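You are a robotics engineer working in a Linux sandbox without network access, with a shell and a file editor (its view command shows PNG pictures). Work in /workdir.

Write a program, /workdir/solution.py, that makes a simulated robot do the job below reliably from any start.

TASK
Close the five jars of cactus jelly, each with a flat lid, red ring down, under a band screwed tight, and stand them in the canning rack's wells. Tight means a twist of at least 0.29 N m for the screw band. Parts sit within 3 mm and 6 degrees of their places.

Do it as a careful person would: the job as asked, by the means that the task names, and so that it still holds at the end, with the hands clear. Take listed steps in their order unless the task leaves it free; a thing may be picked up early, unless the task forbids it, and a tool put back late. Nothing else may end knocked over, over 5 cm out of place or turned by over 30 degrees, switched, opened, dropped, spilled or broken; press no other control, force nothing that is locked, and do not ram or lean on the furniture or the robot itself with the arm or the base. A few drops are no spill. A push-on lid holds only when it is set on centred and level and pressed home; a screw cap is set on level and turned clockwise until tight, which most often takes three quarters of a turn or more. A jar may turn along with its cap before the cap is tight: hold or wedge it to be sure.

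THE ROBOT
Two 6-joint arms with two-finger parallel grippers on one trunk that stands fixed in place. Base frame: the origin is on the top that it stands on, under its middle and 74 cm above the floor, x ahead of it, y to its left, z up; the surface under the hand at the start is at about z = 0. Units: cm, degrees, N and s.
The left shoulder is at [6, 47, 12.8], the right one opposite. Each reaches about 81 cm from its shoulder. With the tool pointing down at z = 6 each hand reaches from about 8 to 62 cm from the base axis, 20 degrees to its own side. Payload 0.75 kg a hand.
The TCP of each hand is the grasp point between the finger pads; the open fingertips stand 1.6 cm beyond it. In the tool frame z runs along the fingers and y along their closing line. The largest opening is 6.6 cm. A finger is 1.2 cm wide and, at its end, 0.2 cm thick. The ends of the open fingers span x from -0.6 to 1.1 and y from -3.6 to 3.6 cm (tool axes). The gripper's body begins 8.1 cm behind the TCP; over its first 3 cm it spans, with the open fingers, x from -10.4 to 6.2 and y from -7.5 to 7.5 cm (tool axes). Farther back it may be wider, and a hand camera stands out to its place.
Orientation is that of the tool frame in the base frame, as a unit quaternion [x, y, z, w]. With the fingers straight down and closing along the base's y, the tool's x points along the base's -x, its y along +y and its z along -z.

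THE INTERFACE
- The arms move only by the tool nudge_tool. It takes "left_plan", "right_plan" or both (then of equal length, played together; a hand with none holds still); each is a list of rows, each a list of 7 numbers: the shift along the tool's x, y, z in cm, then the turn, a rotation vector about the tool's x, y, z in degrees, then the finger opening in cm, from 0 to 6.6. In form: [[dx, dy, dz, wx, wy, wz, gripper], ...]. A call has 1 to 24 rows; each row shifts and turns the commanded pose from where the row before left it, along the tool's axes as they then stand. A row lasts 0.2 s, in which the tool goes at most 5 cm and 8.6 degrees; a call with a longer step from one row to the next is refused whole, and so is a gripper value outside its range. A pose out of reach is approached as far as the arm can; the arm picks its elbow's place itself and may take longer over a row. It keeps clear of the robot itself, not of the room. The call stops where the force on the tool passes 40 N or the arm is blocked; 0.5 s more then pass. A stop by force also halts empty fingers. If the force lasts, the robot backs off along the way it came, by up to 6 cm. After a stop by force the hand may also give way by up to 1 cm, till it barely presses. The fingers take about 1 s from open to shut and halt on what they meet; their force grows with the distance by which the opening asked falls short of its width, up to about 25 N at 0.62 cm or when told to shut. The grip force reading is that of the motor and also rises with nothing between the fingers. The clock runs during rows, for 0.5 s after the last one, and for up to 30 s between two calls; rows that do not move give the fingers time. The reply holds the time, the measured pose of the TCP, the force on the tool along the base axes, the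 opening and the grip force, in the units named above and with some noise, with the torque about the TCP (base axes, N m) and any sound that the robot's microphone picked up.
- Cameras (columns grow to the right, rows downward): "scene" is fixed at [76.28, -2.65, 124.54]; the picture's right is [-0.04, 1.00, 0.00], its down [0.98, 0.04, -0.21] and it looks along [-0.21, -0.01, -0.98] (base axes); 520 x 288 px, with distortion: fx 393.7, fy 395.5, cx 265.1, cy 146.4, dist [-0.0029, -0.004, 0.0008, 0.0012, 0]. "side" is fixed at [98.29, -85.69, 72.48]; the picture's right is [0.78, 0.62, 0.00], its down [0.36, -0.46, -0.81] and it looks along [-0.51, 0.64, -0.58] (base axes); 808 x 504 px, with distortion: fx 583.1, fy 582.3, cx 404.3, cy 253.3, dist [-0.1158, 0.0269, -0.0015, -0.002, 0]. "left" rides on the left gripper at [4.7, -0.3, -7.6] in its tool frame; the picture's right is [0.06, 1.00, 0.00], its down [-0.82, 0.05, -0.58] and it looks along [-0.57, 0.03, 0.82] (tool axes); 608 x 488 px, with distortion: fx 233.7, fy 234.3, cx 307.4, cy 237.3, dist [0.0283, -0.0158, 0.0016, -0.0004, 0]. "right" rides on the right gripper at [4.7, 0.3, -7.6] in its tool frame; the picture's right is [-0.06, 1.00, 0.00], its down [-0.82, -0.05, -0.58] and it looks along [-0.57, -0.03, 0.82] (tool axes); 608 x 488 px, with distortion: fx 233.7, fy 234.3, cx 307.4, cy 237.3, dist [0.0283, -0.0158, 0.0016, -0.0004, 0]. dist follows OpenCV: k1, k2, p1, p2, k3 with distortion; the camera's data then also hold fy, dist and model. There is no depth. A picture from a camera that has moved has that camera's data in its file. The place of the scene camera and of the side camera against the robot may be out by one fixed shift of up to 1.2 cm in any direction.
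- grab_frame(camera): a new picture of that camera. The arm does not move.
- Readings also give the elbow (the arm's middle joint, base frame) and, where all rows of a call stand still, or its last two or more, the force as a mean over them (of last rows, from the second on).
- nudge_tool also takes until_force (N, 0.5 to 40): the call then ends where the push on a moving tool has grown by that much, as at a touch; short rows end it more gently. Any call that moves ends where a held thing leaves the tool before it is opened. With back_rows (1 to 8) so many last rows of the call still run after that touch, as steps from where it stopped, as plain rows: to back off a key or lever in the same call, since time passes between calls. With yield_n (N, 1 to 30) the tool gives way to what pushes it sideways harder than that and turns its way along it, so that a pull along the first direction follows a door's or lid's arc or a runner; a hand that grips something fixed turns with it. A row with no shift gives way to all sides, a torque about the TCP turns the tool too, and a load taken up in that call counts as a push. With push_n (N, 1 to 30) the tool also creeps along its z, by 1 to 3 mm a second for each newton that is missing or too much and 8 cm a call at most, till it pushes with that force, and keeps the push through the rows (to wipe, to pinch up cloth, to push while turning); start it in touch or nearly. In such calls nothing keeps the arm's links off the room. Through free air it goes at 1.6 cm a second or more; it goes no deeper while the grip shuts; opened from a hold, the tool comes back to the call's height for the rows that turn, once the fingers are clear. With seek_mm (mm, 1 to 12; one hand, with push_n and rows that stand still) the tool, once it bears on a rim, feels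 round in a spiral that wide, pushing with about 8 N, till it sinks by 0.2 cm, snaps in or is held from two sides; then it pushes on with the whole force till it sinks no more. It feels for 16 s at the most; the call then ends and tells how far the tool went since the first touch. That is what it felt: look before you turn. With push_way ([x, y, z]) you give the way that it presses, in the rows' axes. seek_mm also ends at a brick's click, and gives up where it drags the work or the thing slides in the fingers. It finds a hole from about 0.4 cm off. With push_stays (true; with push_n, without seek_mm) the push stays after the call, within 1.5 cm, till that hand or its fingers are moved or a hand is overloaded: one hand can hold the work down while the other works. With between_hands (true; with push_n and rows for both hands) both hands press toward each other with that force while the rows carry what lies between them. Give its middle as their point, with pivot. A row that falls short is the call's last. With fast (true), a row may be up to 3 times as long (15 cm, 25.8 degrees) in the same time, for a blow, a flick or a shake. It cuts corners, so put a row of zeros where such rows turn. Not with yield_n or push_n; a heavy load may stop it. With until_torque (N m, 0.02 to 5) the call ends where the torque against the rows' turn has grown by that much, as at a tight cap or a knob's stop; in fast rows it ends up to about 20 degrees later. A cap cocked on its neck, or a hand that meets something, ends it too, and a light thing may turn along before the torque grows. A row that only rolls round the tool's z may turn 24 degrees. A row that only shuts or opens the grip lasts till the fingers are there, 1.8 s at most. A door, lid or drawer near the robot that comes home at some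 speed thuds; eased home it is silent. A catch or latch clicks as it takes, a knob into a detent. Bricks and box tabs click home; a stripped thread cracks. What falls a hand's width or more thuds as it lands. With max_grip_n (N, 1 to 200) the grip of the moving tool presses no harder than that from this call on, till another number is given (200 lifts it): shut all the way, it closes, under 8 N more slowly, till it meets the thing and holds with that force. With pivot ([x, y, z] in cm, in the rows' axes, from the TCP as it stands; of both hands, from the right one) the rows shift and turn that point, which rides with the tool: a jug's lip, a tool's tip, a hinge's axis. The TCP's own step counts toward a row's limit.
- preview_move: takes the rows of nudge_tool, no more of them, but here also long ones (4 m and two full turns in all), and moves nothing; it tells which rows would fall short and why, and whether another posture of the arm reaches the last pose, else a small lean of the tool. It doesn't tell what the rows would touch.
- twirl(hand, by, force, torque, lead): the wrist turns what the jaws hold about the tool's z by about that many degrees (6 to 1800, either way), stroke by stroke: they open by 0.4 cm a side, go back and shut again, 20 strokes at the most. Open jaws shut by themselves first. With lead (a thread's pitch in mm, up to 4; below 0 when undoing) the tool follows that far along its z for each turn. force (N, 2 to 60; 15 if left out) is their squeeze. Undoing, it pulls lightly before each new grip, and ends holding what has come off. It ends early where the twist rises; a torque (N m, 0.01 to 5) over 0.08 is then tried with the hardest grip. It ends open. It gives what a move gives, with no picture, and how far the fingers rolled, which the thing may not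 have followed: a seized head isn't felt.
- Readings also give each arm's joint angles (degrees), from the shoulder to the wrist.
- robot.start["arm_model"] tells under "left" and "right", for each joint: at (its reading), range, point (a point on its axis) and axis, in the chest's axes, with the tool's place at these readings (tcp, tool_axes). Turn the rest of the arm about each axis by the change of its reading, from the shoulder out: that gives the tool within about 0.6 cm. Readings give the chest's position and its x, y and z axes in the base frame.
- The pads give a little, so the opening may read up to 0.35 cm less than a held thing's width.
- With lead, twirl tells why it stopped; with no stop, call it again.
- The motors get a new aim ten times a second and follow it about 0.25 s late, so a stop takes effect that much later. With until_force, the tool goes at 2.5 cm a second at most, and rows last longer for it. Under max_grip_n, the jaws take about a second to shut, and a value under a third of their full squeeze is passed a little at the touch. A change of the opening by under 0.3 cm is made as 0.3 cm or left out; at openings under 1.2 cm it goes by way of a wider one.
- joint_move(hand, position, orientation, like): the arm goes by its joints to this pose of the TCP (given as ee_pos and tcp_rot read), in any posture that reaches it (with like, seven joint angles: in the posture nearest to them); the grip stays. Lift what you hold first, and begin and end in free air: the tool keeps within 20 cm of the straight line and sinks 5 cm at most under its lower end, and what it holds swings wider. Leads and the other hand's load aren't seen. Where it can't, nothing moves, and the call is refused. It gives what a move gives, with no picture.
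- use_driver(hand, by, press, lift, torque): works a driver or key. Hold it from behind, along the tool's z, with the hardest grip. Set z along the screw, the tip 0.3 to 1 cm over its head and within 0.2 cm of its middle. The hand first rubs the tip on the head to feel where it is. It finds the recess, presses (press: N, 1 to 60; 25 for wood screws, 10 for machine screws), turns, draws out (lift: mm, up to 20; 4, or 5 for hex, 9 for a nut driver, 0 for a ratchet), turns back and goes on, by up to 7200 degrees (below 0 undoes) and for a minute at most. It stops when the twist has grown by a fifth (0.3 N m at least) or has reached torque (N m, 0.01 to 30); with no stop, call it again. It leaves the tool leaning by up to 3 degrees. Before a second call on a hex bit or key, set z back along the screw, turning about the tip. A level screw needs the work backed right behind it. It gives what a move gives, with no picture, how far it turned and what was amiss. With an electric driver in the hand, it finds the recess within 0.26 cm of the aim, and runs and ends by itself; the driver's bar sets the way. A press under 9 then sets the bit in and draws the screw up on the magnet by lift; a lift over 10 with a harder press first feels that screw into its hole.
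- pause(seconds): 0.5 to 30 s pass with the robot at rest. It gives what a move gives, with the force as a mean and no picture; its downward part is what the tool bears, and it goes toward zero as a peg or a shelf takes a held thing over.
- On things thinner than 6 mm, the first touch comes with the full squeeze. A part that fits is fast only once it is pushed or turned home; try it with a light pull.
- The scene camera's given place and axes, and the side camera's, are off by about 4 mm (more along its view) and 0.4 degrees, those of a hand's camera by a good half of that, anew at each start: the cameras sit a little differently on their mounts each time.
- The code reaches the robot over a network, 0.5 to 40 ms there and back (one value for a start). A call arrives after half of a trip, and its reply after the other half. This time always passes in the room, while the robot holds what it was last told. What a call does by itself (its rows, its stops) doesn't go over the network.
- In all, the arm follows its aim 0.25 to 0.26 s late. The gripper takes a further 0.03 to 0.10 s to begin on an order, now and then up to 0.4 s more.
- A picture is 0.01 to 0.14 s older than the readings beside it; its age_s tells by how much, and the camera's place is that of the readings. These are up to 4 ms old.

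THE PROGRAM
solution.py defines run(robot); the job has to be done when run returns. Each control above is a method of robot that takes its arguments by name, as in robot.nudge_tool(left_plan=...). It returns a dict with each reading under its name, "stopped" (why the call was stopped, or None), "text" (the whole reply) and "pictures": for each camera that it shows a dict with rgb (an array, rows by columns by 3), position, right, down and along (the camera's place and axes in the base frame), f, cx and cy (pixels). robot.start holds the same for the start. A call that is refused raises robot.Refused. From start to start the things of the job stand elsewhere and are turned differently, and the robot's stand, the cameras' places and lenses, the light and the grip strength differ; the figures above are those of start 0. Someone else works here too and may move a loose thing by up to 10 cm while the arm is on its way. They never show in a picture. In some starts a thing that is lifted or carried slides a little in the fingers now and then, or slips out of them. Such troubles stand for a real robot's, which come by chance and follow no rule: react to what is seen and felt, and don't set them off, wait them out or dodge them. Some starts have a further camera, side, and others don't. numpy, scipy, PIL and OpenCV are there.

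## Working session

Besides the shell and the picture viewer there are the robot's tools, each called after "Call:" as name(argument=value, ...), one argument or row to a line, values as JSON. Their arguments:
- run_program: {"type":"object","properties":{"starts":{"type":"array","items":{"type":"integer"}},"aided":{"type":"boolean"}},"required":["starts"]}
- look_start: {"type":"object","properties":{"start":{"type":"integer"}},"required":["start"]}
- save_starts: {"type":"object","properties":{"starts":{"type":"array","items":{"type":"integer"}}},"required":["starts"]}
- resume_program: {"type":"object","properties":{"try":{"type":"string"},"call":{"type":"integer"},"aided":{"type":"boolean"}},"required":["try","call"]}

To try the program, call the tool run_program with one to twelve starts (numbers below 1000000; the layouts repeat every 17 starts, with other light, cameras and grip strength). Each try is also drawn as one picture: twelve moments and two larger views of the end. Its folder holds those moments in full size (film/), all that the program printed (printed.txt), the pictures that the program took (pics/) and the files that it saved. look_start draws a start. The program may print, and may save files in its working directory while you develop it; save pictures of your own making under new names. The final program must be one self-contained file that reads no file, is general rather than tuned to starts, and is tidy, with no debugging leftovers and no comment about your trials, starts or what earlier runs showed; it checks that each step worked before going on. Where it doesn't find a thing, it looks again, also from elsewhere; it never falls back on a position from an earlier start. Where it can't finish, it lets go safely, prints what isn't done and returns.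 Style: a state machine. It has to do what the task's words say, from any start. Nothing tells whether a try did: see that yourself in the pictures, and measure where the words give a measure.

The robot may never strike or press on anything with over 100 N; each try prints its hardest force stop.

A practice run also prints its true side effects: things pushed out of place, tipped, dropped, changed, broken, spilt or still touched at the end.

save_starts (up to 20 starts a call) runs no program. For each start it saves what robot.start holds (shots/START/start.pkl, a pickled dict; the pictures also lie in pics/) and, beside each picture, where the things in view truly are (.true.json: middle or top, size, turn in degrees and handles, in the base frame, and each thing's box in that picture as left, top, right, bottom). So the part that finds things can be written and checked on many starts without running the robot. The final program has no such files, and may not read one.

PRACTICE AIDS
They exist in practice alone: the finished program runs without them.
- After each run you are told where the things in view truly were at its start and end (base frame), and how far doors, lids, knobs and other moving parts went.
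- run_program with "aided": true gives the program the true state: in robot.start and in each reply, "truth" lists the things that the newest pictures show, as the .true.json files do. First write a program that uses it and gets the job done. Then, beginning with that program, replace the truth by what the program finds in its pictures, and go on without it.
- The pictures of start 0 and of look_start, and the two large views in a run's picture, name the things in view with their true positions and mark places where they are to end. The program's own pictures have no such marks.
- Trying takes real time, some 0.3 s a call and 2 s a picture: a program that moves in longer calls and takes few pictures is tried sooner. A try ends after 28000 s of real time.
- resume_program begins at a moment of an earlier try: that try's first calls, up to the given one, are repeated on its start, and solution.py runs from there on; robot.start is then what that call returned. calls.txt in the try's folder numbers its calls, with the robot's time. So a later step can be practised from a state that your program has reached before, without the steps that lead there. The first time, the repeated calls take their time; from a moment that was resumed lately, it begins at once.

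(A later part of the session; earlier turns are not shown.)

```bash
cd /workdir && cat src/a_base.py src/b_vision.py
```

```text
import itertools
from contextlib import suppress
from functools import cache, partial

import cv2
import numpy as np
from scipy.optimize import least_squares
from scipy.spatial.transform import Rotation

RADIAN = np.pi / 180
UP = np.array([0.0, 0.0, 1.0])
EX, EY = np.array([1.0, 0.0, 0.0]), np.array([0.0, 1.0, 0.0])


# ---------------------------------------------------------------- geometry

def unit(v):
    return v / np.maximum(np.linalg.norm(v, axis=-1, keepdims=True), 1e-9)


def size(v):
    return float(np.linalg.norm(v))


def cross(a, b):
    return a[..., [1, 2, 0]] * b[..., [2, 0, 1]] - a[..., [2, 0, 1]] * b[..., [1, 2, 0]]


def turn(axis, degrees):
    x, y, z = axis
    skew = np.array([[0, -z, y], [z, 0, -x], [-y, x, 0]], float)
    a = np.radians(degrees)
    return np.eye(3) + np.sin(a) * skew + (1 - np.cos(a)) * skew @ skew


def to_matrix(vector):
    return turn(unit(np.asarray(vector, float)), size(vector))


def to_vector(matrix):
    return Rotation.from_matrix(matrix).as_rotvec(degrees=True)


def angle_between(a, b):
    return float(np.degrees(np.arctan2(size(cross(a, b)), np.dot(a, b))))


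def swing(a, b):
    """The shortest rotation that takes direction a to direction b."""
    return turn(unit(cross(a, b)), angle_between(a, b))


def heading(degrees):
    return turn(UP, degrees)[:, 0]


def bearing(v):
    return float(np.degrees(np.arctan2(v[1], v[0])))


def wrap(degrees):
    return (degrees + 180.0) % 360.0 - 180.0


def at_height(p, z):
    return np.array([p[0], p[1], z], float)


def apart(a, b):
    """Distance seen from above."""
    return size(np.asarray(a)[:2] - np.asarray(b)[:2])


def attitude(yaw, pitch=0.0, roll=0.0):
    """Tool axes: fingers down, swung toward the heading yaw by pitch, rolled about themselves."""
    return turn(UP, yaw) @ turn(EY, 180.0 - pitch) @ turn(UP, roll)


def spokes(normal, count):
    a = unit(cross(normal, EY if abs(normal[1]) < 0.9 else EX))
    t = np.linspace(0, 2 * np.pi, count, endpoint=False)[:, None]
    return np.cos(t) * a + np.sin(t) * cross(normal, a)


def box(xs, ys, zs, step=2.5):
    """Points that fill a box."""
    return np.array(list(itertools.product(*(np.linspace(a, b, int(np.ceil(abs(b - a) / step)) + 1) for a, b in (xs, ys, zs)))))


class Trouble(Exception):
    """A step did not work as it should."""

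# ---------------------------------------------------------------- pictures

GREY, RED, GOLD = range(3)
ALL, NEAR, FAR, WALL = 0, 1, -1, 2

# Radius and height of each kind of part.
BULK = {"lid": (3.36, 0.3), "band": (3.7, 1.65), "jar": (3.4, 9.6), "closed jar": (3.7, 10.02), "rack": (12.3, 3.85)}

# The edges of each part, from the middle of its top: radius, height, rounding (of a wall: its length),
# the side of the part that shows it, channel, sign of the outward step.
EDGES = {
    "lid": [(3.36, -0.03, 0.0, ALL, GREY, 0), (2.86, 0.0, 0.0, ALL, GREY, 0), (2.57, -0.08, 0.0, ALL, GREY, 0),
            (1.22, -0.08, 0.0, ALL, GREY, 0), (0.97, -0.06, 0.0, ALL, GREY, 0)],
    "band": [(2.81, 0.0, 0.0, ALL, GREY, 0), (2.80, -0.05, 0.0, NEAR, GOLD, 1),
             (3.29, -0.17, 0.30, FAR, GOLD, -1), (3.53, -1.42, 0.10, NEAR, GOLD, -1)],
    "jar": [(2.82, 0.0, 0.0, NEAR, RED, -1), (2.83, -0.70, 0.0, FAR, RED, -1),
            (3.20, -0.54, 0.0, NEAR, GREY, 0), (3.20, 0.0, 0.0, FAR, GREY, 0)],
    "closed jar": [(3.55, -1.65, 0.0, NEAR, GOLD, 0), (3.29, -0.30, 0.30, NEAR, GOLD, 0), (3.55, -0.4, 1.0, WALL, GOLD, -1)],
    "well": [(3.75, 0.0, 0.18, ALL, GREY, 0), (3.75, 0.0, -0.18, ALL, GREY, 0)],
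}
# The edges that a jar shows from the side, counted from its foot.
FLANK = [(3.41, 6.0, 5.0, WALL, GREY, 0), (3.1, 6.0, 5.0, WALL, GREY, 0), (3.1, 6.0, 5.0, WALL, RED, -1),
         (3.1, 0.75, 0.0, NEAR, GREY, 0), (3.1, 0.75, 0.0, NEAR, RED, -1), (2.7, 0.7, 0.7, NEAR, GREY, 0)]

# A finger in the tool frame, y counted outward from its pad.
TIP_Z, TIP_FRONT, TIP_BACK, TIP_THICK = 1.56, -0.09, 0.88, 0.21
FRONT_EDGE, BACK_EDGE = np.array([-1.09, 0.30, -3.0]), np.array([0.30, 0.64, -1.5])
PAD, HEEL = np.array([0.4, 0.0, TIP_Z]), np.array([TIP_BACK, 0.0, TIP_Z])
ROOT = np.array([1.88, 0.0, -3.44])  # between the fingers' back edges, where these are as far apart as a band is wide


class Shot:
    """A picture and the pose of its camera."""

    def __init__(self, picture):
        self.image = np.asarray(picture["rgb"], np.float32)
        self.origin = np.array(picture["position"], float)
        u, _, v = np.linalg.svd(np.array([picture["right"], picture["down"], picture["along"]], float))
        self.axes = u @ v
        self.focal = np.array([picture["f"], picture.get("fy", picture["f"])], float)
        self.middle = np.array([picture["cx"], picture["cy"]], float)
        self.dist = np.array(picture.get("dist", [0.0] * 5), float)
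        self.clear = np.zeros(self.image.shape[:2], np.uint8)
        self.clear[3:-3, 3:-3] = 1
        self.slope_cache = {}

    def move(self, shift, rotation):
        self.origin = rotation @ self.origin + shift
        self.axes = self.axes @ rotation.T

    def project(self, points):
        q = (np.asarray(points, float) - self.origin) @ self.axes.T
        depth = np.maximum(q[..., 2], 0.05)
        x, y = q[..., 0] / depth, q[..., 1] / depth
        r = np.minimum(x * x + y * y, 3.0)
        k1, k2, p1, p2, k3 = self.dist
        gain = 1 + r * (k1 + r * (k2 + r * k3))
        bent = [x * gain + 2 * p1 * x * y + p2 * (r + 2 * x * x), y * gain + p1 * (r + 2 * y * y) + 2 * p2 * x * y]
        return np.stack(bent, -1) * self.focal + self.middle

    def ray(self, pixels):
        lens = np.array([[self.focal[0], 0, self.middle[0]], [0, self.focal[1], self.middle[1]], [0, 0, 1]])
        q = cv2.undistortPoints(np.asarray(pixels, float).reshape(-1, 1, 2), lens, self.dist).reshape(-1, 2)
        return unit(np.c_[q, np.ones(len(q))] @ self.axes)

    def depth(self, point):
        return float((point - self.origin) @ self.axes[2])

    @staticmethod
    def pick(layer, pixels, mode=cv2.INTER_LINEAR):
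        grid = np.asarray(pixels, np.float32)
        grid = grid if grid.ndim == 3 else grid.reshape(-1, 1, 2)
        return cv2.remap(layer, grid, None, mode).reshape(np.shape(pixels)[:-1] + layer.shape[2:])

    def shows(self, pixels):
        return self.pick(self.clear, pixels, cv2.INTER_NEAREST) > 0

    def colours(self, points):
        pixels = self.project(points)
        return self.pick(self.image, pixels)[self.shows(pixels)]

    def slopes(self, channel, blur):
        """The channel's gradient, along columns and along rows."""
        if (channel, blur) not in self.slope_cache:
            image = cv2.GaussianBlur(self.image, (0, 0), blur)
            r, g, b = np.moveaxis(image, 2, 0)
            if channel == GREY:
                layer = np.dstack([90 * np.log((r + g + b) / 3 + 50), 260 * (r - b) / (r + b + 60)])
            elif channel == RED:
                layer = 150 * (r - g) / (r + g + 30)
            else:
                layer = 200 * ((r + g) / 2 - b) / ((r + g) / 2 + b + 40)
            gain = max(1.0, blur) / 8
            self.slope_cache[channel, blur] = [cv2.Sobel(layer, -1, i, 1 - i) * gain for i in (1, 0)]
        return self.slope_cache[channel, blur]

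    def edge_strength(self, pixels, outward, channel, sign, blur):
        """How sharply the channel steps across an edge at these pixels (points by samples)."""
        gx, gy = (self.pick(layer, pixels) for layer in self.slopes(channel, blur))
        nx, ny = outward[:, None, 0].astype(np.float32), outward[:, None, 1].astype(np.float32)
        if channel == GREY:
            nx, ny = nx[..., None], ny[..., None]
        across, along = gx * nx + gy * ny, gx * ny - gy * nx
        if channel == GREY:
            return np.linalg.norm(across, axis=-1) - 0.7 * np.linalg.norm(along, axis=-1)
        return (sign * across if sign else np.abs(across)) - 0.7 * np.abs(along)

    def hide(self, points, margin=0):
        """Marks the outline of these points as not to be read."""
        hull = cv2.convexHull(np.clip(self.project(points), -4000, 4000).astype(np.int32))
        cv2.fillConvexPoly(self.clear, hull, 0)
        if margin:
            cv2.polylines(self.clear, [hull], True, 0, 2 * margin)

    def hide_fingers(self, position, axes, opening):
        front, back = np.array([TIP_FRONT, 0, TIP_Z]), np.array([TIP_BACK, 0, TIP_Z])
        outer = back + [0, TIP_THICK, 0]
        blade = [front, back, outer, front + 2.4 * FRONT_EDGE, outer + 3.2 * BACK_EDGE, [-2.0, 3.0, -5.6]]
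        root = list(itertools.product((-2.0, 2.35), (0.75, 4.4), (-3.3, -6.5)))
        for part, side in itertools.product((blade, root), (1, -1)):
            self.hide(position + ((np.array(part) + [0, opening / 2, 0]) * [1, side, 1]) @ axes.T, 4)
        palm = np.array(list(itertools.product((-8.0, -1.5), (-6.0, 6.0), (-6.3, -7.5))))
        self.hide(position + palm @ axes.T)


def best_along(strength, steps):
    """For each row of samples, where its peak lies, and how high it is."""
    rows = np.arange(len(strength))
    i = np.clip(strength.argmax(1), 1, len(steps) - 2)
    before, peak, after = strength[rows, i - 1], strength[rows, i], strength[rows, i + 1]
    bend = np.minimum(before - 2 * peak + after, -1e-6)
    where = steps[i] + np.clip(0.5 * (before - after) / bend, -1, 1) * (steps[1] - steps[0])
    return where, np.where((peak >= before) & (peak >= after), peak, 0.0)


def finger_edges(opening):
    """Points on the fingers' outline as the hand camera sees it, and the way it runs there."""
    front, back = np.array([TIP_FRONT, opening / 2, TIP_Z]), np.array([TIP_BACK, opening / 2, TIP_Z])
    long, short = np.linspace(0.12, 1, 10)[:, None], np.linspace(0.2, 0.8, 6)[:, None]
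    points = np.vstack([back + [0, TIP_THICK, 0] + long * BACK_EDGE, back + short * (front - back),
                        front + long * FRONT_EDGE])
    ways = np.vstack([0 * long + BACK_EDGE, 0 * short + back - front, 0 * long - FRONT_EDGE])
    return np.vstack([points, points * [1, -1, 1]]), np.vstack([ways, ways * [-1, 1, -1]])


def camera_error(shot, opening, guess):
    """How far a hand camera truly sits from its given place, told by the fingers. The shot is in tool axes."""
    points, ways = finger_edges(opening)
    light = cv2.GaussianBlur(np.log(shot.image.mean(2) + 30), (0, 0), 0.7)
    shift = np.array(guess, float)
    for span in (14, 9, 5, 3, 2):
        pixels = shot.project(points - shift)
        along = unit(shot.project(points - shift + 0.01 * ways) - pixels)
        outward = np.c_[along[:, 1], -along[:, 0]]
        steps = np.arange(-span, span + 0.1, 0.5)
        line = pixels[:, None] + steps[:, None] * outward[:, None]
        rise = shot.pick(light, line + 0.5 * outward[:, None]) - shot.pick(light, line - 0.5 * outward[:, None])
        where, height = best_along(np.sign(rise.sum()) * rise, steps)
        found, good = pixels + where[:, None] * outward, height > 0.05

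        def misfit(x):
            return np.r_[np.sum((shot.project(points - x) - found) * outward, 1)[good], x]

        shift = least_squares(misfit, shift, loss="cauchy", f_scale=span / 4).x
    return shift, float(np.sum(np.abs(misfit(shift)[:-3]) < 0.8) / len(points))


class Part:
    """A round part: the middle of its top, its axis, and how well it fitted the picture that it was seen in."""

    def __init__(self, kind, centre, normal=UP, quality=0.0, shown=0.0):
        self.kind, self.centre, self.normal = kind, np.array(centre, float), np.array(normal, float)
        self.quality, self.shown = quality, shown

    @property
    def lean(self):
        return angle_between(self.normal, UP)

    @property
    def foot(self):
        return self.centre - BULK[self.kind][1] * self.normal

    def moved(self, shift, rotation):
        return Part(self.kind, rotation @ self.centre + shift, rotation @ self.normal, self.quality, self.shown)

    def outline(self):
        radius, height = BULK[self.kind]
        levels = np.linspace(self.centre, self.foot, int(height / 3) + 2)
        return (levels[:, None] + radius * spokes(self.normal, 16)).reshape(-1, 3)

    def distance(self, points):
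        radius, height = BULK[self.kind]
        along = (points - self.centre) @ self.normal
        out = np.linalg.norm(points - self.centre - along[:, None] * self.normal, axis=1) - radius
        return beyond(np.c_[out, np.abs(along + height / 2) - height / 2])


def beyond(excess):
    """The distance from a solid, given how far points lie beyond each pair of its faces."""
    return np.linalg.norm(np.maximum(excess, 0), axis=1) + np.minimum(excess.max(1), 0)


def edges_of(kind, from_side=False):
    flank = FLANK if kind == "closed jar" or kind == "jar" and from_side else []
    return EDGES[kind] + [(radius, height - BULK[kind][1], *rest) for radius, height, *rest in flank]


def edge_points(shot, edge, centre, normal, count):
    radius, height, rounding, side = edge[:4]
    if side == WALL:
        toward = cross(cross(normal, shot.origin - centre), normal)
        angle = np.degrees(np.arccos(min(radius / size(toward), 1)))
        out = np.repeat([turn(normal, sign * angle) @ unit(toward) for sign in (1, -1)], int(count * rounding / 20) + 3, 0)
        heights = np.tile(np.linspace(height, height - rounding, len(out) // 2), 2)[:, None]
        along = np.sign(cross(out, toward) @ normal)[:, None] * normal
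        return centre + heights * normal + radius * out, along, np.full(len(out), angle > 30)
    out = spokes(normal, count)
    along = cross(normal, out)
    points = centre + height * normal + radius * out
    sight = unit(shot.origin - points)
    if rounding:
        points = points + rounding * unit(cross(along, sight)) * np.sign(sight @ normal)[:, None]
    facing = np.sum(out * sight, 1)
    return points, along, np.ones(count, bool) if side == ALL else side * facing > 0


def edge_pixels(shot, edge, centre, normal, count):
    points, along, facing = edge_points(shot, edge, centre, normal, count)
    pixels = shot.project(points)
    way = unit(shot.project(points + 0.01 * along) - pixels)
    outward = np.c_[way[:, 1], -way[:, 0]]
    return points, pixels, outward * np.sign(np.sum(outward * (pixels - pixels.mean(0)))), facing


def agreement(shot, edges, drawn, place, blur):
    """How well drawn edges agree with the picture in each of many trials; place gives their pixels in these."""
    total, count, whole = 0.0, 0.0, 0
    for edge, (points, pixels, outward, facing) in zip(edges, drawn):
        if facing.any():
            at = place(points[facing, None], pixels[facing, None]).astype(np.float32)
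            strength, shown = np.maximum(shot.edge_strength(at, outward[facing], *edge[4:], blur), 0), shot.shows(at)
            total, count, whole = total + np.sum(shown * strength / (strength + 4), 0), count + shown.sum(0), whole + facing.sum()
    return np.atleast_1d(total / (count + 0.25 * whole + 1e-6))


def slide_search(shot, edges, centre, normal, reach, deep):
    """Slides the part's edges over the picture, by up to reach cm across and deep cm in depth."""
    depth = shot.depth(centre)
    span = max(2.0, reach * shot.focal[0] / depth)
    step = max(1.0, span / 14)
    blur = 0.8 if step < 1.3 else 1.4 if step < 2.4 else 2.2
    grid = np.arange(-span, span + 0.01, step)
    shifts = np.array([s for s in itertools.product(grid, grid) if np.hypot(*s) <= span + 0.01])
    growth = max(edge[0] for edge in edges) * shot.focal[0] / depth * deep / depth
    pivot, best = shot.project(centre), (-1.0, None, None)
    drawn = [edge_pixels(shot, edge, centre, normal, int(14 * edge[0]) + 4) for edge in edges]
    for scale in 1 + np.linspace(-1, 1, 2 * int(np.ceil(growth / step)) + 1) * deep / depth:
        score = agreement(shot, edges, drawn, lambda _, pixels: pivot + (pixels - pivot) * scale + shifts, blur)
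        if score.max() > best[0]:
            best = (score.max(), shifts[score.argmax()], scale)
    ray = shot.ray(pivot + best[1])[0]
    return shot.origin + ray * depth / best[2] / (ray @ shot.axes[2])


def locate_held(shot, held, slide, swivel):
    """Fits a part that is held, given in tool axes. Between the fingers it can only slide (cm) and swivel (degrees)."""
    (p, r), edges = shot.tool, edges_of(held.kind, True)
    if held.kind != "band":
        held = held.moved(-EY * (held.centre + held.normal * ((PAD - held.centre) @ held.normal))[1], np.eye(3))
    sideways = unit(cross(EY, held.normal))
    for axis, span, far in ((EY, swivel, slide), (sideways, swivel / 3, 0.45), (EY, swivel / 2, slide / 2), (sideways, 4, 0.15)):
        slides, trials = box((-far, far), (0, 0), (-far, far), 0.15), []
        for angle in 2.0 * np.arange(-(span // 2), span // 2 + 1):
            part = held.moved(PAD - turn(axis, angle) @ PAD, turn(axis, angle))
            drawn = [edge_pixels(shot, edge, p + r @ part.centre, r @ part.normal, int(10 * edge[0]) + 4) for edge in edges]
            score = agreement(shot, edges, drawn, lambda points, _: shot.project(points + slides @ r.T), 2.2)
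            score = score - 0.02 * np.linalg.norm(slides, axis=1) - 0.001 * abs(angle)
            trials.append((score.max(), part.moved(slides[score.argmax()], np.eye(3))))
        held = max(trials, key=lambda trial: trial[0])[1]
    return locate(shot, held.kind, p + r @ held.centre, r @ held.normal, 0.0, 0.1, 2.0, True).moved(-r.T @ p, r.T)


def find_edges(shot, edges, centre, normal, span):
    """Points of the part's edges in view: place, outward way in the picture, the real edge's offset, its strength."""
    steps, found, whole = np.arange(-span - 0.5, span + 0.6, 0.5), [], 0
    for edge in edges:
        points, pixels, outward, facing = edge_pixels(shot, edge, centre, normal, int(26 * edge[0]) + 4)
        strength = shot.edge_strength(pixels[:, None] + steps[:, None] * outward[:, None], outward, *edge[4:], 0.8)
        found.append(np.column_stack([points, outward, *best_along(strength, steps)])[facing & shot.shows(pixels)])
        whole += facing.sum()
    shot.edge_ids = np.concatenate([[i] * len(f) for i, f in enumerate(found)])  # DEV
    found = np.vstack(found)
    return found[:, :3], found[:, 3:5], found[:, 5], found[:, 6], len(found) / max(whole, 1)


def locate(shot, kind, centre, normal=UP, reach=1.0, deep=0.5, lean=3.0, from_side=False):
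    """Fits a part near a guess; reach, deep (cm) and lean (degrees) tell how far off the guess may be."""
    edges, centre, normal = edges_of(kind, from_side), np.array(centre, float), unit(np.array(normal, float))
    if shot.depth(centre) < 4:
        return Part(kind, centre, normal)
    guess, sight, tips, slack = centre, unit(centre - shot.origin), spokes(normal, 4)[:2], max(deep, 0.05)
    while reach > 0.12:
        centre = slide_search(shot, edges, centre, normal, reach, deep)
        reach, deep = reach / 4, deep / 2
    prior = np.vstack([np.r_[0.4 * sight / slack, 0, 0], np.eye(5)[3:] * 1.5 / lean, np.eye(5)[:3] * 0.3])
    for span in (2.5, 2.5, 2.0, 1.5, 1.5):
        points, outward, offset, strength, shown = find_edges(shot, edges, centre, normal, span)
        if np.sum(strength > 1.2) < 15:
            return Part(kind, centre, normal, 0.0, shown)
        pixels = shot.project(points)
        moves = np.sum((shot.project(points + 0.01 * np.eye(3)[:, None]) - pixels) * outward, 2).T / 0.01
        arms = (points - centre) * RADIAN
        rows = np.c_[moves, (arms @ normal)[:, None] * (moves @ tips.T) - (arms @ tips.T) * (moves @ normal)[:, None]]
        drift = np.r_[prior[:3] @ np.r_[guess - centre, -(tips @ normal) / RADIAN], 0, 0, 0]
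        sure, x = np.where(strength > 1.2, np.abs(strength) / (np.abs(strength) + 3), 0), np.zeros(5)
        for scale in np.array([4, 2, 1, 1, 1]) * span / 4:
            weighted = rows.T * sure / (1 + ((rows @ x - offset) / scale) ** 2)
            x = np.linalg.solve(weighted @ rows + prior.T @ prior, weighted @ offset + prior.T @ drift)
        centre, normal = centre + x[:3], unit(normal + RADIAN * x[3:] @ tips)
    return Part(kind, centre, normal, np.mean((sure > 0) & (np.abs(rows @ x - offset) < 0.7)), shown)


def locate_tilted(shot, part):
    """A part that has fitted poorly may lie at a slant."""
    if part.quality > 0.58:
        return part
    slants = [turn(axis, 15) @ part.normal for axis in spokes(part.normal, 6)]
    fits = [locate(shot, part.kind, part.centre, normal, 0.8, 1.2, 12.0) for normal in slants]
    return max([part, *fits], key=lambda fit: fit.quality * min(fit.shown + 0.4, 1) + 0.05 * (fit is part))


def draw(shot, kind, seen, canvas, zoom=1, corner=(0, 0), colour=(0, 255, 0)):  # DEV
    for edge in edges_of(kind, True):  # DEV
        _, pixels, _, facing = edge_pixels(shot, edge, seen.centre, seen.normal, 40)  # DEV
        for p in ((pixels - corner + 0.5) * zoom - 0.5)[facing & shot.shows(pixels)]:  # DEV
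            cv2.circle(canvas, (int(p[0] * 16), int(p[1] * 16)), 12, colour, -1, 8, 4)  # DEV


def ground_plan(shot, height, reach, scale=5):
    """The picture laid out on a level plane round the camera's foot: the plane's points and their pixels."""
    steps = np.arange(-reach, reach, 1 / scale)
    x, y = np.meshgrid(steps + shot.origin[0], steps + shot.origin[1], indexing="ij")
    points = np.dstack([x, y, np.full_like(x, height)])
    pixels = shot.project(points)
    pixels[unit(points - shot.origin) @ shot.axes[2] < 0.52] = -10
    return points, pixels


def round_things(shot, height, reach, most=14):
    """Where rings about as wide as a jar's mouth show, if they lie at this height."""
    points, pixels = ground_plan(shot, height, reach)
    shown = cv2.erode(shot.shows(pixels).astype(np.float32), np.ones((3, 3)))
    r, g, b = np.moveaxis(cv2.GaussianBlur(shot.pick(shot.image, pixels), (0, 0), 0.7), 2, 0)
    tensor = 0
    for layer in (90 * np.log((r + g + b) / 3 + 50), 260 * (r - b) / (r + b + 60), 150 * (r - g) / (r + g + 30)):
        tensor = tensor + (cv2.Sobel(layer, -1, 1, 0) + 1j * cv2.Sobel(layer, -1, 0, 1)) ** 2 / 64
    tensor = shown * tensor / (np.abs(tensor) + 9)
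    steps = np.arange(-22, 23) / 5
    offset = steps + 1j * steps[:, None]
    ring = np.exp(-((np.abs(offset) - 3.1) / 0.6) ** 2).astype(np.float32)
    radial = (ring * np.exp(2j * np.angle(offset))).astype(np.complex64)
    score = sum(cv2.filter2D(np.ascontiguousarray(part(tensor), np.float32), -1, part(radial).copy()) for part in (np.real, np.imag))
    score = score / (0.7 * cv2.filter2D(shown, -1, ring) + 0.3 * ring.sum())
    peaks = (score == cv2.dilate(score, np.ones((21, 21)))) & (score > 0.2)
    order = np.argsort(-score[peaks])[:most]
    return points[peaks][order], score[peaks][order]


def colour_shares(shot, centre, normal, radii):
    """The shares of red, gold and grey on circles round a point."""
    colours = shot.colours(centre + np.multiply.outer(radii, spokes(normal, 36)).reshape(-1, 3))
    if len(colours) < 10:
        return 0.0, 0.0, 0.0
    r, g, b = colours.T + 4
    red = (g < 0.55 * r) & (b > 0.75 * g)
    gold = (b < 0.56 * g) & (g > 0.6 * r)
    grey = np.minimum(b, g) > 0.72 * r
    return red.mean(), gold.mean(), grey.mean()
```

```bash
cd /workdir && cat src/c_arm.py
```

```text
# ---------------------------------------------------------------- the arms

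OPEN = 6.6
JOINTS = [0, 1, 3, 4, 5, 6]
BACKLASH = np.array([0.25, 0.2, 0.56, 0.1, 0.16, 0.33])
SOFTNESS = np.array([0.23, 0.23, 0.25, 0.0, 0.0, 0.0])  # degrees per N m
# How far off the readings may be: joint zeros (degrees), the arm's foot, the tool's place (cm) and its turn.
ERROR_SPREAD = np.array([0.01, 1.0, 1.0, 3.0, 3.0, 3.0, 0.01, 0.01, 0.5, 0.3, 0.3, 0.3, 0.4, 0.4, 0.4])


# The hand's bulk in the tool frame: rail, mount, camera and wrist, and one finger counted from its pad.
PALM = np.vstack([box((-2.5, 2.5), (-7.5, 7.5), (-8.1, -11.1)), box((-10.4, -6.0), (-2.2, 2.2), (-8.0, -12.0)),
                  box((3.2, 6.2), (-1.8, 1.8), (-7.6, -11.0)), box((-2.5, 2.5), (-2.5, 2.5), (-11.1, -22.5))])
FINGER = np.vstack([box((-2.0, 2.35), (0.75, 4.3), (-5.6, -8.0)), *(
    np.linspace(tip, root, 8) for tip, root in (([TIP_BACK, TIP_THICK, TIP_Z], [2.3, 3.3, -5.4]), ([TIP_BACK, 0, TIP_Z], [2.3, 0.7, -5.4]),
                                               ([TIP_FRONT, 0, TIP_Z], [-2.3, 0.6, -4.4]), ([TIP_FRONT, TIP_THICK, TIP_Z], [-2.3, 2.6, -5.4])))])
# The links' undersides, from their joints: toward the next joint, along the joint's axis, and up.
UPPER_ARM = np.vstack([box((12.0, 30.0), (-2.2, 2.2), (-1.4, -1.4), 1.2), box((28.3, 28.3), (-4.7, 4.7), (-7.6, -1.4), 1.2)]) @ turn(EY, 11.3)
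FOREARM = np.vstack([box((0.0, 6.0), (-5.1, 5.1), (-1.7, -1.7), 1.5), box((7.5, 30.0), (-2.4, 2.4), (-2.2, -2.2), 1.6)])
BERTH = 2.0  # the room that the arms like to keep round them


class Link:
    """The robot and its newest readings."""

    def __init__(self, robot):
        self.robot, self.reading = robot, robot.start
        self.count = 0  # DEV
        self.truth = robot.start.get("truth")  # DEV

    def call(self, name, **arguments):
        self.count += 1  # DEV
        try:
            reply = getattr(self.robot, name)(**arguments)
        except self.robot.Refused as refusal:
            raise Trouble(f"the robot refused a call ({refusal})") from refusal
        if "left_ee_pos" in reply:
            self.reading = reply
        self.truth = reply.get("truth") or self.truth  # DEV
        return reply


class Linkage:
    """An arm's kinematics, and the errors of its readings as far as its camera has shown them."""

    def __init__(self, start, hand):
        model, chest, origin = start["arm_model"][hand], np.array(start["chest axes"]).T, start["chest position"]
        self.zero, self.limits = np.array(model["at"])[JOINTS], np.array(model["range"])[JOINTS]
        self.points = np.array(model["point"])[JOINTS] @ chest.T + origin
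        self.axes = unit(np.array(model["axis"])[JOINTS] @ chest.T)
        u, _, v = np.linalg.svd(chest @ np.array(model["tool_axes"]).T)
        self.tool = chest @ model["tcp"] + origin, u @ v
        self.error = np.zeros(len(ERROR_SPREAD))
        self.sightings = []

    def chain(self, q):
        """The tool's pose as it is read at these angles, and each joint's place and axis."""
        rotation, shift, points, axes = np.eye(3), np.zeros(3), [], []
        for point, axis, angle in zip(self.points, self.axes, q - self.zero):
            points.append(rotation @ point + shift)
            axes.append(rotation @ axis)
            joint = turn(axis, angle)
            rotation, shift = rotation @ joint, shift + rotation @ (point - joint @ point)
        return rotation @ self.tool[0] + shift, rotation @ self.tool[1], np.array(points), np.array(axes)

    def true_chain(self, q):
        p, r, points, axes = self.chain(q + self.error[:6])
        foot, shift, twist = self.error[6:].reshape(3, 3)
        return p + foot + r @ shift, r @ to_matrix(twist), points + foot, axes

    @staticmethod
    def jacobian(point, points, axes):
        return np.vstack([cross(axes, point - points).T * RADIAN, axes.T])

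    def angles(self, reading, hand):
        """The joint angles, refined by the finer readings of the tool and the elbow."""
        rough = np.array(reading[hand + "_joint angles"])[JOINTS]
        p, r, points, axes = self.chain(rough)
        elbow = self.jacobian(points[2], points, axes)[:3] * [1, 1, 0, 0, 0, 0]
        seen = Rotation.from_quat(reading[hand + "_tcp_rot"]).as_matrix()
        misfit = np.r_[reading[hand + "_ee_pos"] - p, to_vector(seen @ r.T), reading[hand + "_elbow"] - points[2]]
        weight = 1 / np.repeat([0.01, 0.04, 0.015, 0.04, 0.04], 3)
        rows = np.vstack([self.jacobian(p, points, axes), elbow, np.eye(6)]) * weight[:, None]
        return rough + np.linalg.lstsq(rows, np.r_[misfit, np.zeros(6)] * weight, rcond=None)[0]

    def solve(self, p, r, q, point=np.zeros(3)):
        """Angles near q for a true pose, and the miss. With a straight wrist it may turn round the tool's point."""
        q, goal = np.array(q, float), p + r @ point
        weight = np.array([50, 50, 50, 5, 5, 0.5])
        for _ in range(40):
            at, axes_now, points, axes = self.true_chain(q)
            at = at + axes_now @ point
            misfit = np.r_[goal - at, to_vector(r @ axes_now.T)]
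            calm = np.eye(6)[3] * max(np.cos(q[4] * RADIAN), 0) ** 16 / 6
            rows = np.vstack([self.jacobian(at, points, axes) * weight[:, None], calm, 0.02 * np.eye(6)])
            step = np.linalg.lstsq(rows, np.r_[misfit * weight, -calm @ q, np.zeros(6)], rcond=None)[0]
            q = np.clip(q + step / max(1, np.abs(step).max() / 15), *(self.limits + [3, -3]).T)
            if np.abs(step).max() < 0.005:
                break
        return q, size(misfit * [1, 1, 1, 0.1, 0.1, 0.02])

    def calibrate(self):
        """Finds the errors under which all sightings of each part agree, with level tops at their usual heights."""
        heights = dict(sighting[1:3] for sighting in self.sightings)
        keys, count, places = list(heights), len(self.error), {}
        for slack in (10.0, 4.0, 2.0, 2.0, 2.0):
            chains = {q: self.true_chain(np.array(q)) for q in {sighting[0] for sighting in self.sightings}}
            basis, rows, misfits = np.eye(count + 3 * len(keys)), [], []
            for q, key, _, eye, centre, normal in self.sightings:
                p, r, points, axes = chains[q]
                at, up, sight, column = p + r @ centre, r @ normal, r @ (centre - eye), count + 3 * keys.index(key)
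                row, weight = np.zeros((5, len(basis))), np.eye(5) / 0.05
                row[:3, :count] = np.c_[self.jacobian(at, points, axes)[:3], np.eye(3), r, cross(r.T, at - p).T * RADIAN]
                row[3:, :count] = np.c_[cross(axes, up).T, np.zeros((3, 6)), cross(r.T, up).T][:2] * RADIAN
                row[:3, column:column + 3] = -np.eye(3)
                far = max(size(sight), 15)
                weight[:3, :3] = np.vstack([spokes(unit(sight), 4)[:2] / (0.0025 * far), unit(sight) / (0.0007 * far ** 2)])
                rows.append(weight @ row)
                misfits.append(weight @ np.r_[places.setdefault(key, at) - at, -up[:2]])
            rows = np.vstack([*rows, basis[count + 2::3] / 0.1])
            misfits = np.concatenate([*misfits, [(heights[key] - places[key][2]) / 0.1 for key in keys]])
            weighted, prior = rows.T / (1 + (misfits / slack) ** 2), basis[:count] / ERROR_SPREAD[:, None]
            step = np.linalg.solve(weighted @ rows + prior.T @ prior, weighted @ misfits - prior.T @ (self.error / ERROR_SPREAD))
            self.error = self.error + step[:count]
            places = {key: places[key] + shift for key, shift in zip(keys, step[count:].reshape(-1, 3))}
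        self.fitness = np.median(np.abs(misfits[:5 * len(self.sightings)].reshape(-1, 5)), 0)  # DEV
        return places


class Arm:
    """Moves one hand by true poses, making up for the joints' friction, and takes its pictures."""

    def __init__(self, link, hand, room):
        start = link.robot.start
        self.link, self.hand, self.room, self.model = link, hand, room, Linkage(start, hand)
        self.shoulder, self.opening, self.load, self.held = self.model.points[1], OPEN, 0.0, None
        self.known, self.camera_errors, self.astray = (None, None), [], False
        self.restart()
        p, r = self.model.chain(self.q)[:2]
        mounted = Shot(start["pictures"][hand])
        mounted.move(-r.T @ p, r.T)
        self.mount = mounted.origin, mounted.axes

    def read(self, name):
        return np.array(self.link.reading[f"{self.hand}_{name}"])

    @property
    def q(self):
        if self.known[0] is not self.link.reading:
            self.known = self.link.reading, self.model.angles(self.link.reading, self.hand)
        return self.known[1]

    @property
    def pose(self):
        return self.model.true_chain(self.q)[:2]

    @property
    def width(self):
        return float(self.read("gripper_width"))

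    @property
    def carried(self):
        return self.held.moved(*self.pose)

    @property
    def gripping(self):
        return self.width > max(self.opening + 0.08, 0.3)

    def touches(self, part):
        """Whether both fingers bear on a part that is given in the tool frame."""
        face = np.vstack([np.linspace([x, 0, TIP_Z], [1.9 * x - 0.5, 0.16, 0], 4) for x in (TIP_FRONT, 0.4, TIP_BACK)])
        return all(-1.3 < part.distance((face + EY * self.width / 2) * [1, side, 1]).min() < 0.35 for side in (1, -1))

    def hold(self, part, load=0.0):
        p, r = self.pose
        self.held, self.load = part.moved(-r.T @ p, r.T), load

    def restart(self):
        """After a stop the robot's command is where the tool stands."""
        self.command, self.bias, self.aim, self.anchor = self.model.chain(self.q)[:2], np.zeros(6), self.pose, PAD

    def facing(self, p):
        return bearing(np.asarray(p) - self.shoulder)

    def play(self, rows, **options):
        for first in range(0, len(rows), 24):
            plan = [[float(v) for v in row] for row in rows[first:first + 24]]
            reply = self.link.call("nudge_tool", **{self.hand + "_plan": plan}, **options)
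            self.astray = self.astray or any("out of reach" in name for name in reply)
            if any("out of reach" in name for name in reply): print("  !", self.link.count, [v for k, v in reply.items() if "reach" in k])  # DEV
            if reply["stopped"]: print("  ! stop", self.link.count, [l for l in reply["text"].split("\n") if l.startswith(self.hand + "_") and l[len(self.hand) + 1] in "ecg" or ":" not in l[:22]], len(plan))  # DEV
            if reply["stopped"]:
                self.restart()
                raise Trouble(reply["stopped"].split(";")[0])

    def send(self, commands):
        """Commands one set of joint angles after the other."""
        rows = []
        for command in commands:
            (p0, r0), (p, r) = self.command, self.model.chain(command)[:2]
            spin = to_vector(r0.T @ r)
            n = int(max(1, np.ceil(size(p - p0) / 4.9), np.ceil(size(spin) / 8.5)))
            rows += [[*((r0 @ to_matrix(spin * i / n)).T @ (p - p0) / n), *(spin / n), self.opening] for i in range(n)]
            self.command = p, r
        self.play(rows)

    def lead(self, q, way, push=0.0):
        """How far the joints' command has to be ahead for them to move this way and push down with this force."""
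        p, r, points, axes = self.model.chain(q)
        levers = [self.model.jacobian(at, points, axes)[2] / RADIAN / 100 for at in (p, points[2], points[4], p - 10 * r[:, 2])]
        torque = levers[0] * (self.load - push)
        burden = np.eye(6)[1] * (sum(levers[1:]) + 0.12 * torque)
        sag = 1.25 * burden + 0.9 * np.eye(6)[1] + SOFTNESS * torque * [1, 0.35, 1, 1, 1, 1]
        return self.bias + sag + way * (BACKLASH + 0.5 * np.abs(burden))

    def track(self, path, learn=True):
        """Follows joint angles; each joint is led by its backlash, in the way that it is moving."""
        path = np.vstack([self.q, path])
        ways = np.clip(np.diff(path, axis=0) * (len(path) - 1) / 0.06, -1, 1)
        commands = [q + self.lead(q, way) for q, way in zip(path, np.vstack([ways[0], ways]))]
        self.send(commands[int(len(ways) == 1):])
        if learn:
            miss = path[-1] - self.q
            self.bias = np.clip(self.bias + (abs(ways[-1]) > 0.9) * np.where(abs(miss) > 0.25, 0.8, 0.5) * miss, -2.5, 2.5)

    def put(self, point, at, r=None, step=2.0, spin_step=6.0, exact=None, learn=True):
        """Takes a point of the tool straight to a place, and to within exact cm if that is given."""
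        q, (p0, r0), r = self.q, self.pose, self.aim[1] if r is None else r
        spin, first, path = to_vector(r0.T @ r), p0 + r0 @ point, []
        n = int(max(1, np.ceil(size(at - first) / step), np.ceil(size(spin) / spin_step)))
        for share in np.arange(1, n + 1) / n:
            axes = r0 @ to_matrix(spin * share)
            q, miss = self.model.solve(first + share * (at - first) - axes @ point, axes, q, point)
            if miss > (0.4 if share == 1 else 2.0):
                raise Trouble(f"the {self.hand} hand does not reach {at.round()}")
            path.append(q)
        self.track(path, learn)
        self.aim, self.anchor = (at - r @ point, r), point
        if exact:
            self.settle(point, exact)

    def shift(self, by, **options):
        self.put(self.anchor, self.aim[0] + self.aim[1] @ self.anchor + by, **options)

    def settle(self, point, exact):
        """Trims the pose with as few joints as will do, since each joint that moves lands a little off."""
        weight, before = 1 / np.repeat([0.03, 0.4], 3), np.inf
        for _ in range(5):
            p, r, points, axes = self.model.true_chain(self.q)
            goal_p, goal_r = self.model.true_chain(self.model.solve(*self.aim, self.q, point)[0])[:2]
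            misfit = np.r_[goal_p + goal_r @ point - p - r @ point, to_vector(goal_r @ r.T)]
            if size(misfit[:3]) < exact and size(misfit[3:]) < 1 or size(misfit[:3]) > max(0.3, 0.85 * before):
                return
            before, choices = size(misfit[:3]), []
            for base, shoulder, elbow, roll in itertools.product((0, 1), repeat=4):
                rows = self.model.jacobian(p + r @ point, points, axes) * weight[:, None] * [base, shoulder, elbow, 1, 1, roll]
                step = np.linalg.solve(rows.T @ rows + 0.3 * np.eye(6), rows.T @ (misfit * weight))
                cost = size(rows @ step - misfit * weight) ** 2 + size(0.08 * rows) ** 2 + 0.3 * step @ step
                choices.append((cost, step))
            self.track([self.q + min(choices, key=lambda choice: choice[0])[1]])

    def posture(self, point, at, r, near=None):
        """Joint angles, elbow up and not stretched, that put a point of the tool at a place; None if there are none."""
        if near is None:
            base = self.model.zero[0] + self.model.axes[0, 2] * (self.facing(at) - self.facing(self.model.tool[0]))
            near = [base, 10, 80, 0, 90 - angle_between(r[:, 2], -UP), 0]
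        q, miss = self.model.solve(at - r @ point, r, near, point)
        return q if miss < 0.25 and q[2] > 27 else None

    def bulk(self, q):
        """Points that fill the arm's links, the hand and what it holds."""
        p, r, points, axes = self.model.true_chain(q)
        finger = FINGER + [0, self.opening / 2, 0]
        tool = np.vstack([PALM, finger, finger * [1, -1, 1], *([self.held.outline()] if self.held else [])])
        links = [points[first] + shape @ np.array([way, axes[1], cross(way, axes[1])]) for first, shape, way in
                 ((1, UPPER_ARM, unit(points[2] - points[1])), (2, FOREARM, unit(points[4] - points[2])))]
        return np.vstack([p + tool @ r.T, *links])

    def room_at(self, q, spare=()):
        return -np.inf if q is None else self.room.distance(self.bulk(q), spare)

    def raised(self, q, level):
        """The posture lifted, and drawn in as far as it must be, till the hand is above a level."""
        (p, r), rise = self.model.true_chain(q)[:2], level - self.bulk(q)[:-len(UPPER_ARM) - len(FOREARM), 2].min()
        for pull in (0.0, 0.3, 0.6, 1.0) if rise > 0 else ():
            lifted = self.posture(np.zeros(3), p + rise * (UP - pull * heading(self.facing(p))), r, q)
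            if lifted is not None:
                return lifted
        return q

    def stages(self, q0, q1, step):
        """Into how many steps of this length the move between two postures falls."""
        (p0, r0), (p1, r1) = self.model.true_chain(q0)[:2], self.model.true_chain(q1)[:2]
        spin = max(size(to_vector(r0.T @ r1)), np.abs(q1 - q0).max())
        return int(np.ceil(max(size(p1 - p0) / step, spin / (1.8 * step))))

    def route(self, start, goal, spare):
        """The lowest way between two postures that has room, as the postures at its corners."""
        routes = []
        for level in (0.0, 4.0, 6.2, 9.0, 13.2, 17.0, 22.0, 29.0):
            corners = [start, self.raised(start, level), self.raised(goal, level), goal]
            path = np.vstack([np.linspace(a, b, self.stages(a, b, 2.5) + 1) for a, b in zip(corners, corners[1:])])
            gaps = np.array([self.room_at(q, spare) for q in path])
            steps = 0.4 * np.arange(len(path)) - 0.6
            wanted = np.minimum(BERTH, np.minimum(gaps[0] + steps, gaps[-1] + steps[::-1]))
            routes.append((np.min(gaps - wanted), corners))
            if routes[-1][0] >= 0:
                break
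        spare_room, corners = max(routes, key=lambda route: route[0])
        if spare_room < 0: print("  ! tight route", self.hand, round(spare_room, 2))  # DEV
        if spare_room < -BERTH:
            raise Trouble(f"there is no free way for the {self.hand} arm")
        return corners

    def travel(self, point, at, r, spare=(), exact=None):
        """Takes a point of the tool to a place, round what is in the way, starting and stopping gently."""
        goal = self.posture(point, at, r)
        if goal is None:
            raise Trouble(f"the {self.hand} hand does not reach {at.round()}")
        if self.astray:
            self.astray = False
            self.link.call("joint_move", hand=self.hand, position=self.read("ee_pos").tolist(),
                           orientation=self.read("tcp_rot").tolist(), like=self.read("joint angles").tolist())
            self.restart()
        corners = self.route(self.q, goal, spare)
        for a, b in zip(corners, corners[1:]):
            count = self.stages(a, b, 2.0 if self.load else 3.5)
            stops = np.linspace(a, b, int(np.ceil(count / 19)) + 1)
            for first, last in zip(stops, stops[1:]):
                speeds = np.r_[0.3, 0.7, np.ones(int(np.ceil(count / (len(stops) - 1))) - 1), 0.6, 0.25]
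                self.track(first + np.outer(np.cumsum(speeds) / speeds.sum(), last - first))
        self.aim, self.anchor = (at - r @ point, r), point
        if exact:
            self.settle(point, exact)

    def view(self, place, distance, pitch, roll=0.0, yaw=0.0, study_fingers=False):
        """A picture of a place from this distance; the hand leans out farther where it must."""
        aside = np.copysign(0.5 * distance + 1.5, -self.held.centre[1] - 1) if self.held else 0.0
        point = np.array([4.7 - 0.14 * distance, aside, 0.99 * distance - 7.6])
        for more in range(0, 50, 7):
            r = attitude(self.facing(place) + yaw, pitch + more, roll)
            if self.room_at(self.posture(point, place, r)) > 0.5 * BERTH:
                self.travel(point, place, r)
                shot = self.look(study_fingers)
                if self.held:
                    shot.hide(self.carried.outline(), 4)
                return shot
        raise Trouble(f"the {self.hand} camera gets no view of {place.round()}")

    def park(self):
        """Draws the hand back above the arm's own side of the top."""
        at = at_height(self.shoulder, 24.0) + 30.0 * EX
        if size(self.pose[0] - at) > 5:
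            self.travel(PAD, at, attitude(0.0, 15.0))

    def fingers(self, *openings, force=200.0):
        self.opening = openings[-1]
        self.play([[0, 0, 0, 0, 0, 0, opening] for opening in openings], max_grip_n=force)
        return self.width

    def open(self):
        """The gripper leaves out small changes, so from a light grip it opens by way of a narrower aim."""
        for detour, force in (([], 200.0), ([OPEN - 0.5], 4.0), ([OPEN - 0.5], 200.0)):
            if self.opening < OPEN or self.width < OPEN - 0.06 or self.read("finger_force") > 2.5:
                self.fingers(*detour, OPEN, force=force)

    def let_go(self, opening=OPEN):
        self.held, self.load = None, 0.0
        if opening < OPEN:
            self.fingers(opening)
        else:
            self.open()

    def withdraw(self):
        """Lifts the hand off whatever it was at."""
        self.aim = self.pose
        if not self.held:
            self.let_go(OPEN if self.opening > 3 else 2.6)
        if self.aim[0][2] < 15 or self.room_at(self.q) < 1:
            self.shift(4.5 * UP, step=0.7, learn=False)

    def release(self):
        """The last resort: what is held is lowered till it touches, and let go."""
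        with suppress(Trouble):
            if self.held:
                down = 2.0 * self.pose[1][2]
                self.play([[*-down, 0, 0, 0, self.opening]] * int(self.pose[0][2] / 2), until_force=15.0)
        with suppress(Trouble):
            self.let_go(OPEN if self.opening > 3 else 2.6)
            self.play([[0, 0, -2.0, 0, 0, 0, self.opening]] * 3)

    def look(self, study_fingers=False):
        """A picture of the hand camera, placed in the true frame."""
        shot = Shot(self.link.call("grab_frame", camera=self.hand)["pictures"][self.hand])
        r = shot.axes.T @ self.mount[1]
        p, (at, axes_now, points, axes) = shot.origin - r @ self.mount[0], self.model.chain(self.q)
        rows, drift = self.model.jacobian(at, points, axes), np.r_[p - at, to_vector(r @ axes_now.T)]
        shot.q = self.q + np.linalg.solve(rows.T @ rows + 0.01 * np.eye(6), rows.T @ drift)
        shot.origin, shot.axes = self.mount
        if study_fingers:
            self.camera_errors.append(camera_error(shot, self.width, np.zeros(3)))
        best = sorted(self.camera_errors, key=lambda error: -error[1])[:5]
        shot.origin = shot.origin + (np.median([error[0] for error in best], 0) if best else 0)
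        shot.hide_fingers(np.zeros(3), np.eye(3), self.width)
        shot.tool = np.zeros(3), np.eye(3)
        self.place(shot)
        keep(self, shot)  # DEV
        return shot

    def place(self, shot):
        """Puts a shot where the newest calibration has it."""
        (p0, r0), (p, r) = shot.tool, self.model.true_chain(shot.q)[:2]
        shot.move(p - r @ r0.T @ p0, r @ r0.T)
        shot.tool = p, r

    def note(self, shot, key, height, seen):
        p, r = shot.tool
        self.model.sightings.append((tuple(shot.q), key, height, (shot.origin - p) @ r, (seen.centre - p) @ r, seen.normal @ r))
```

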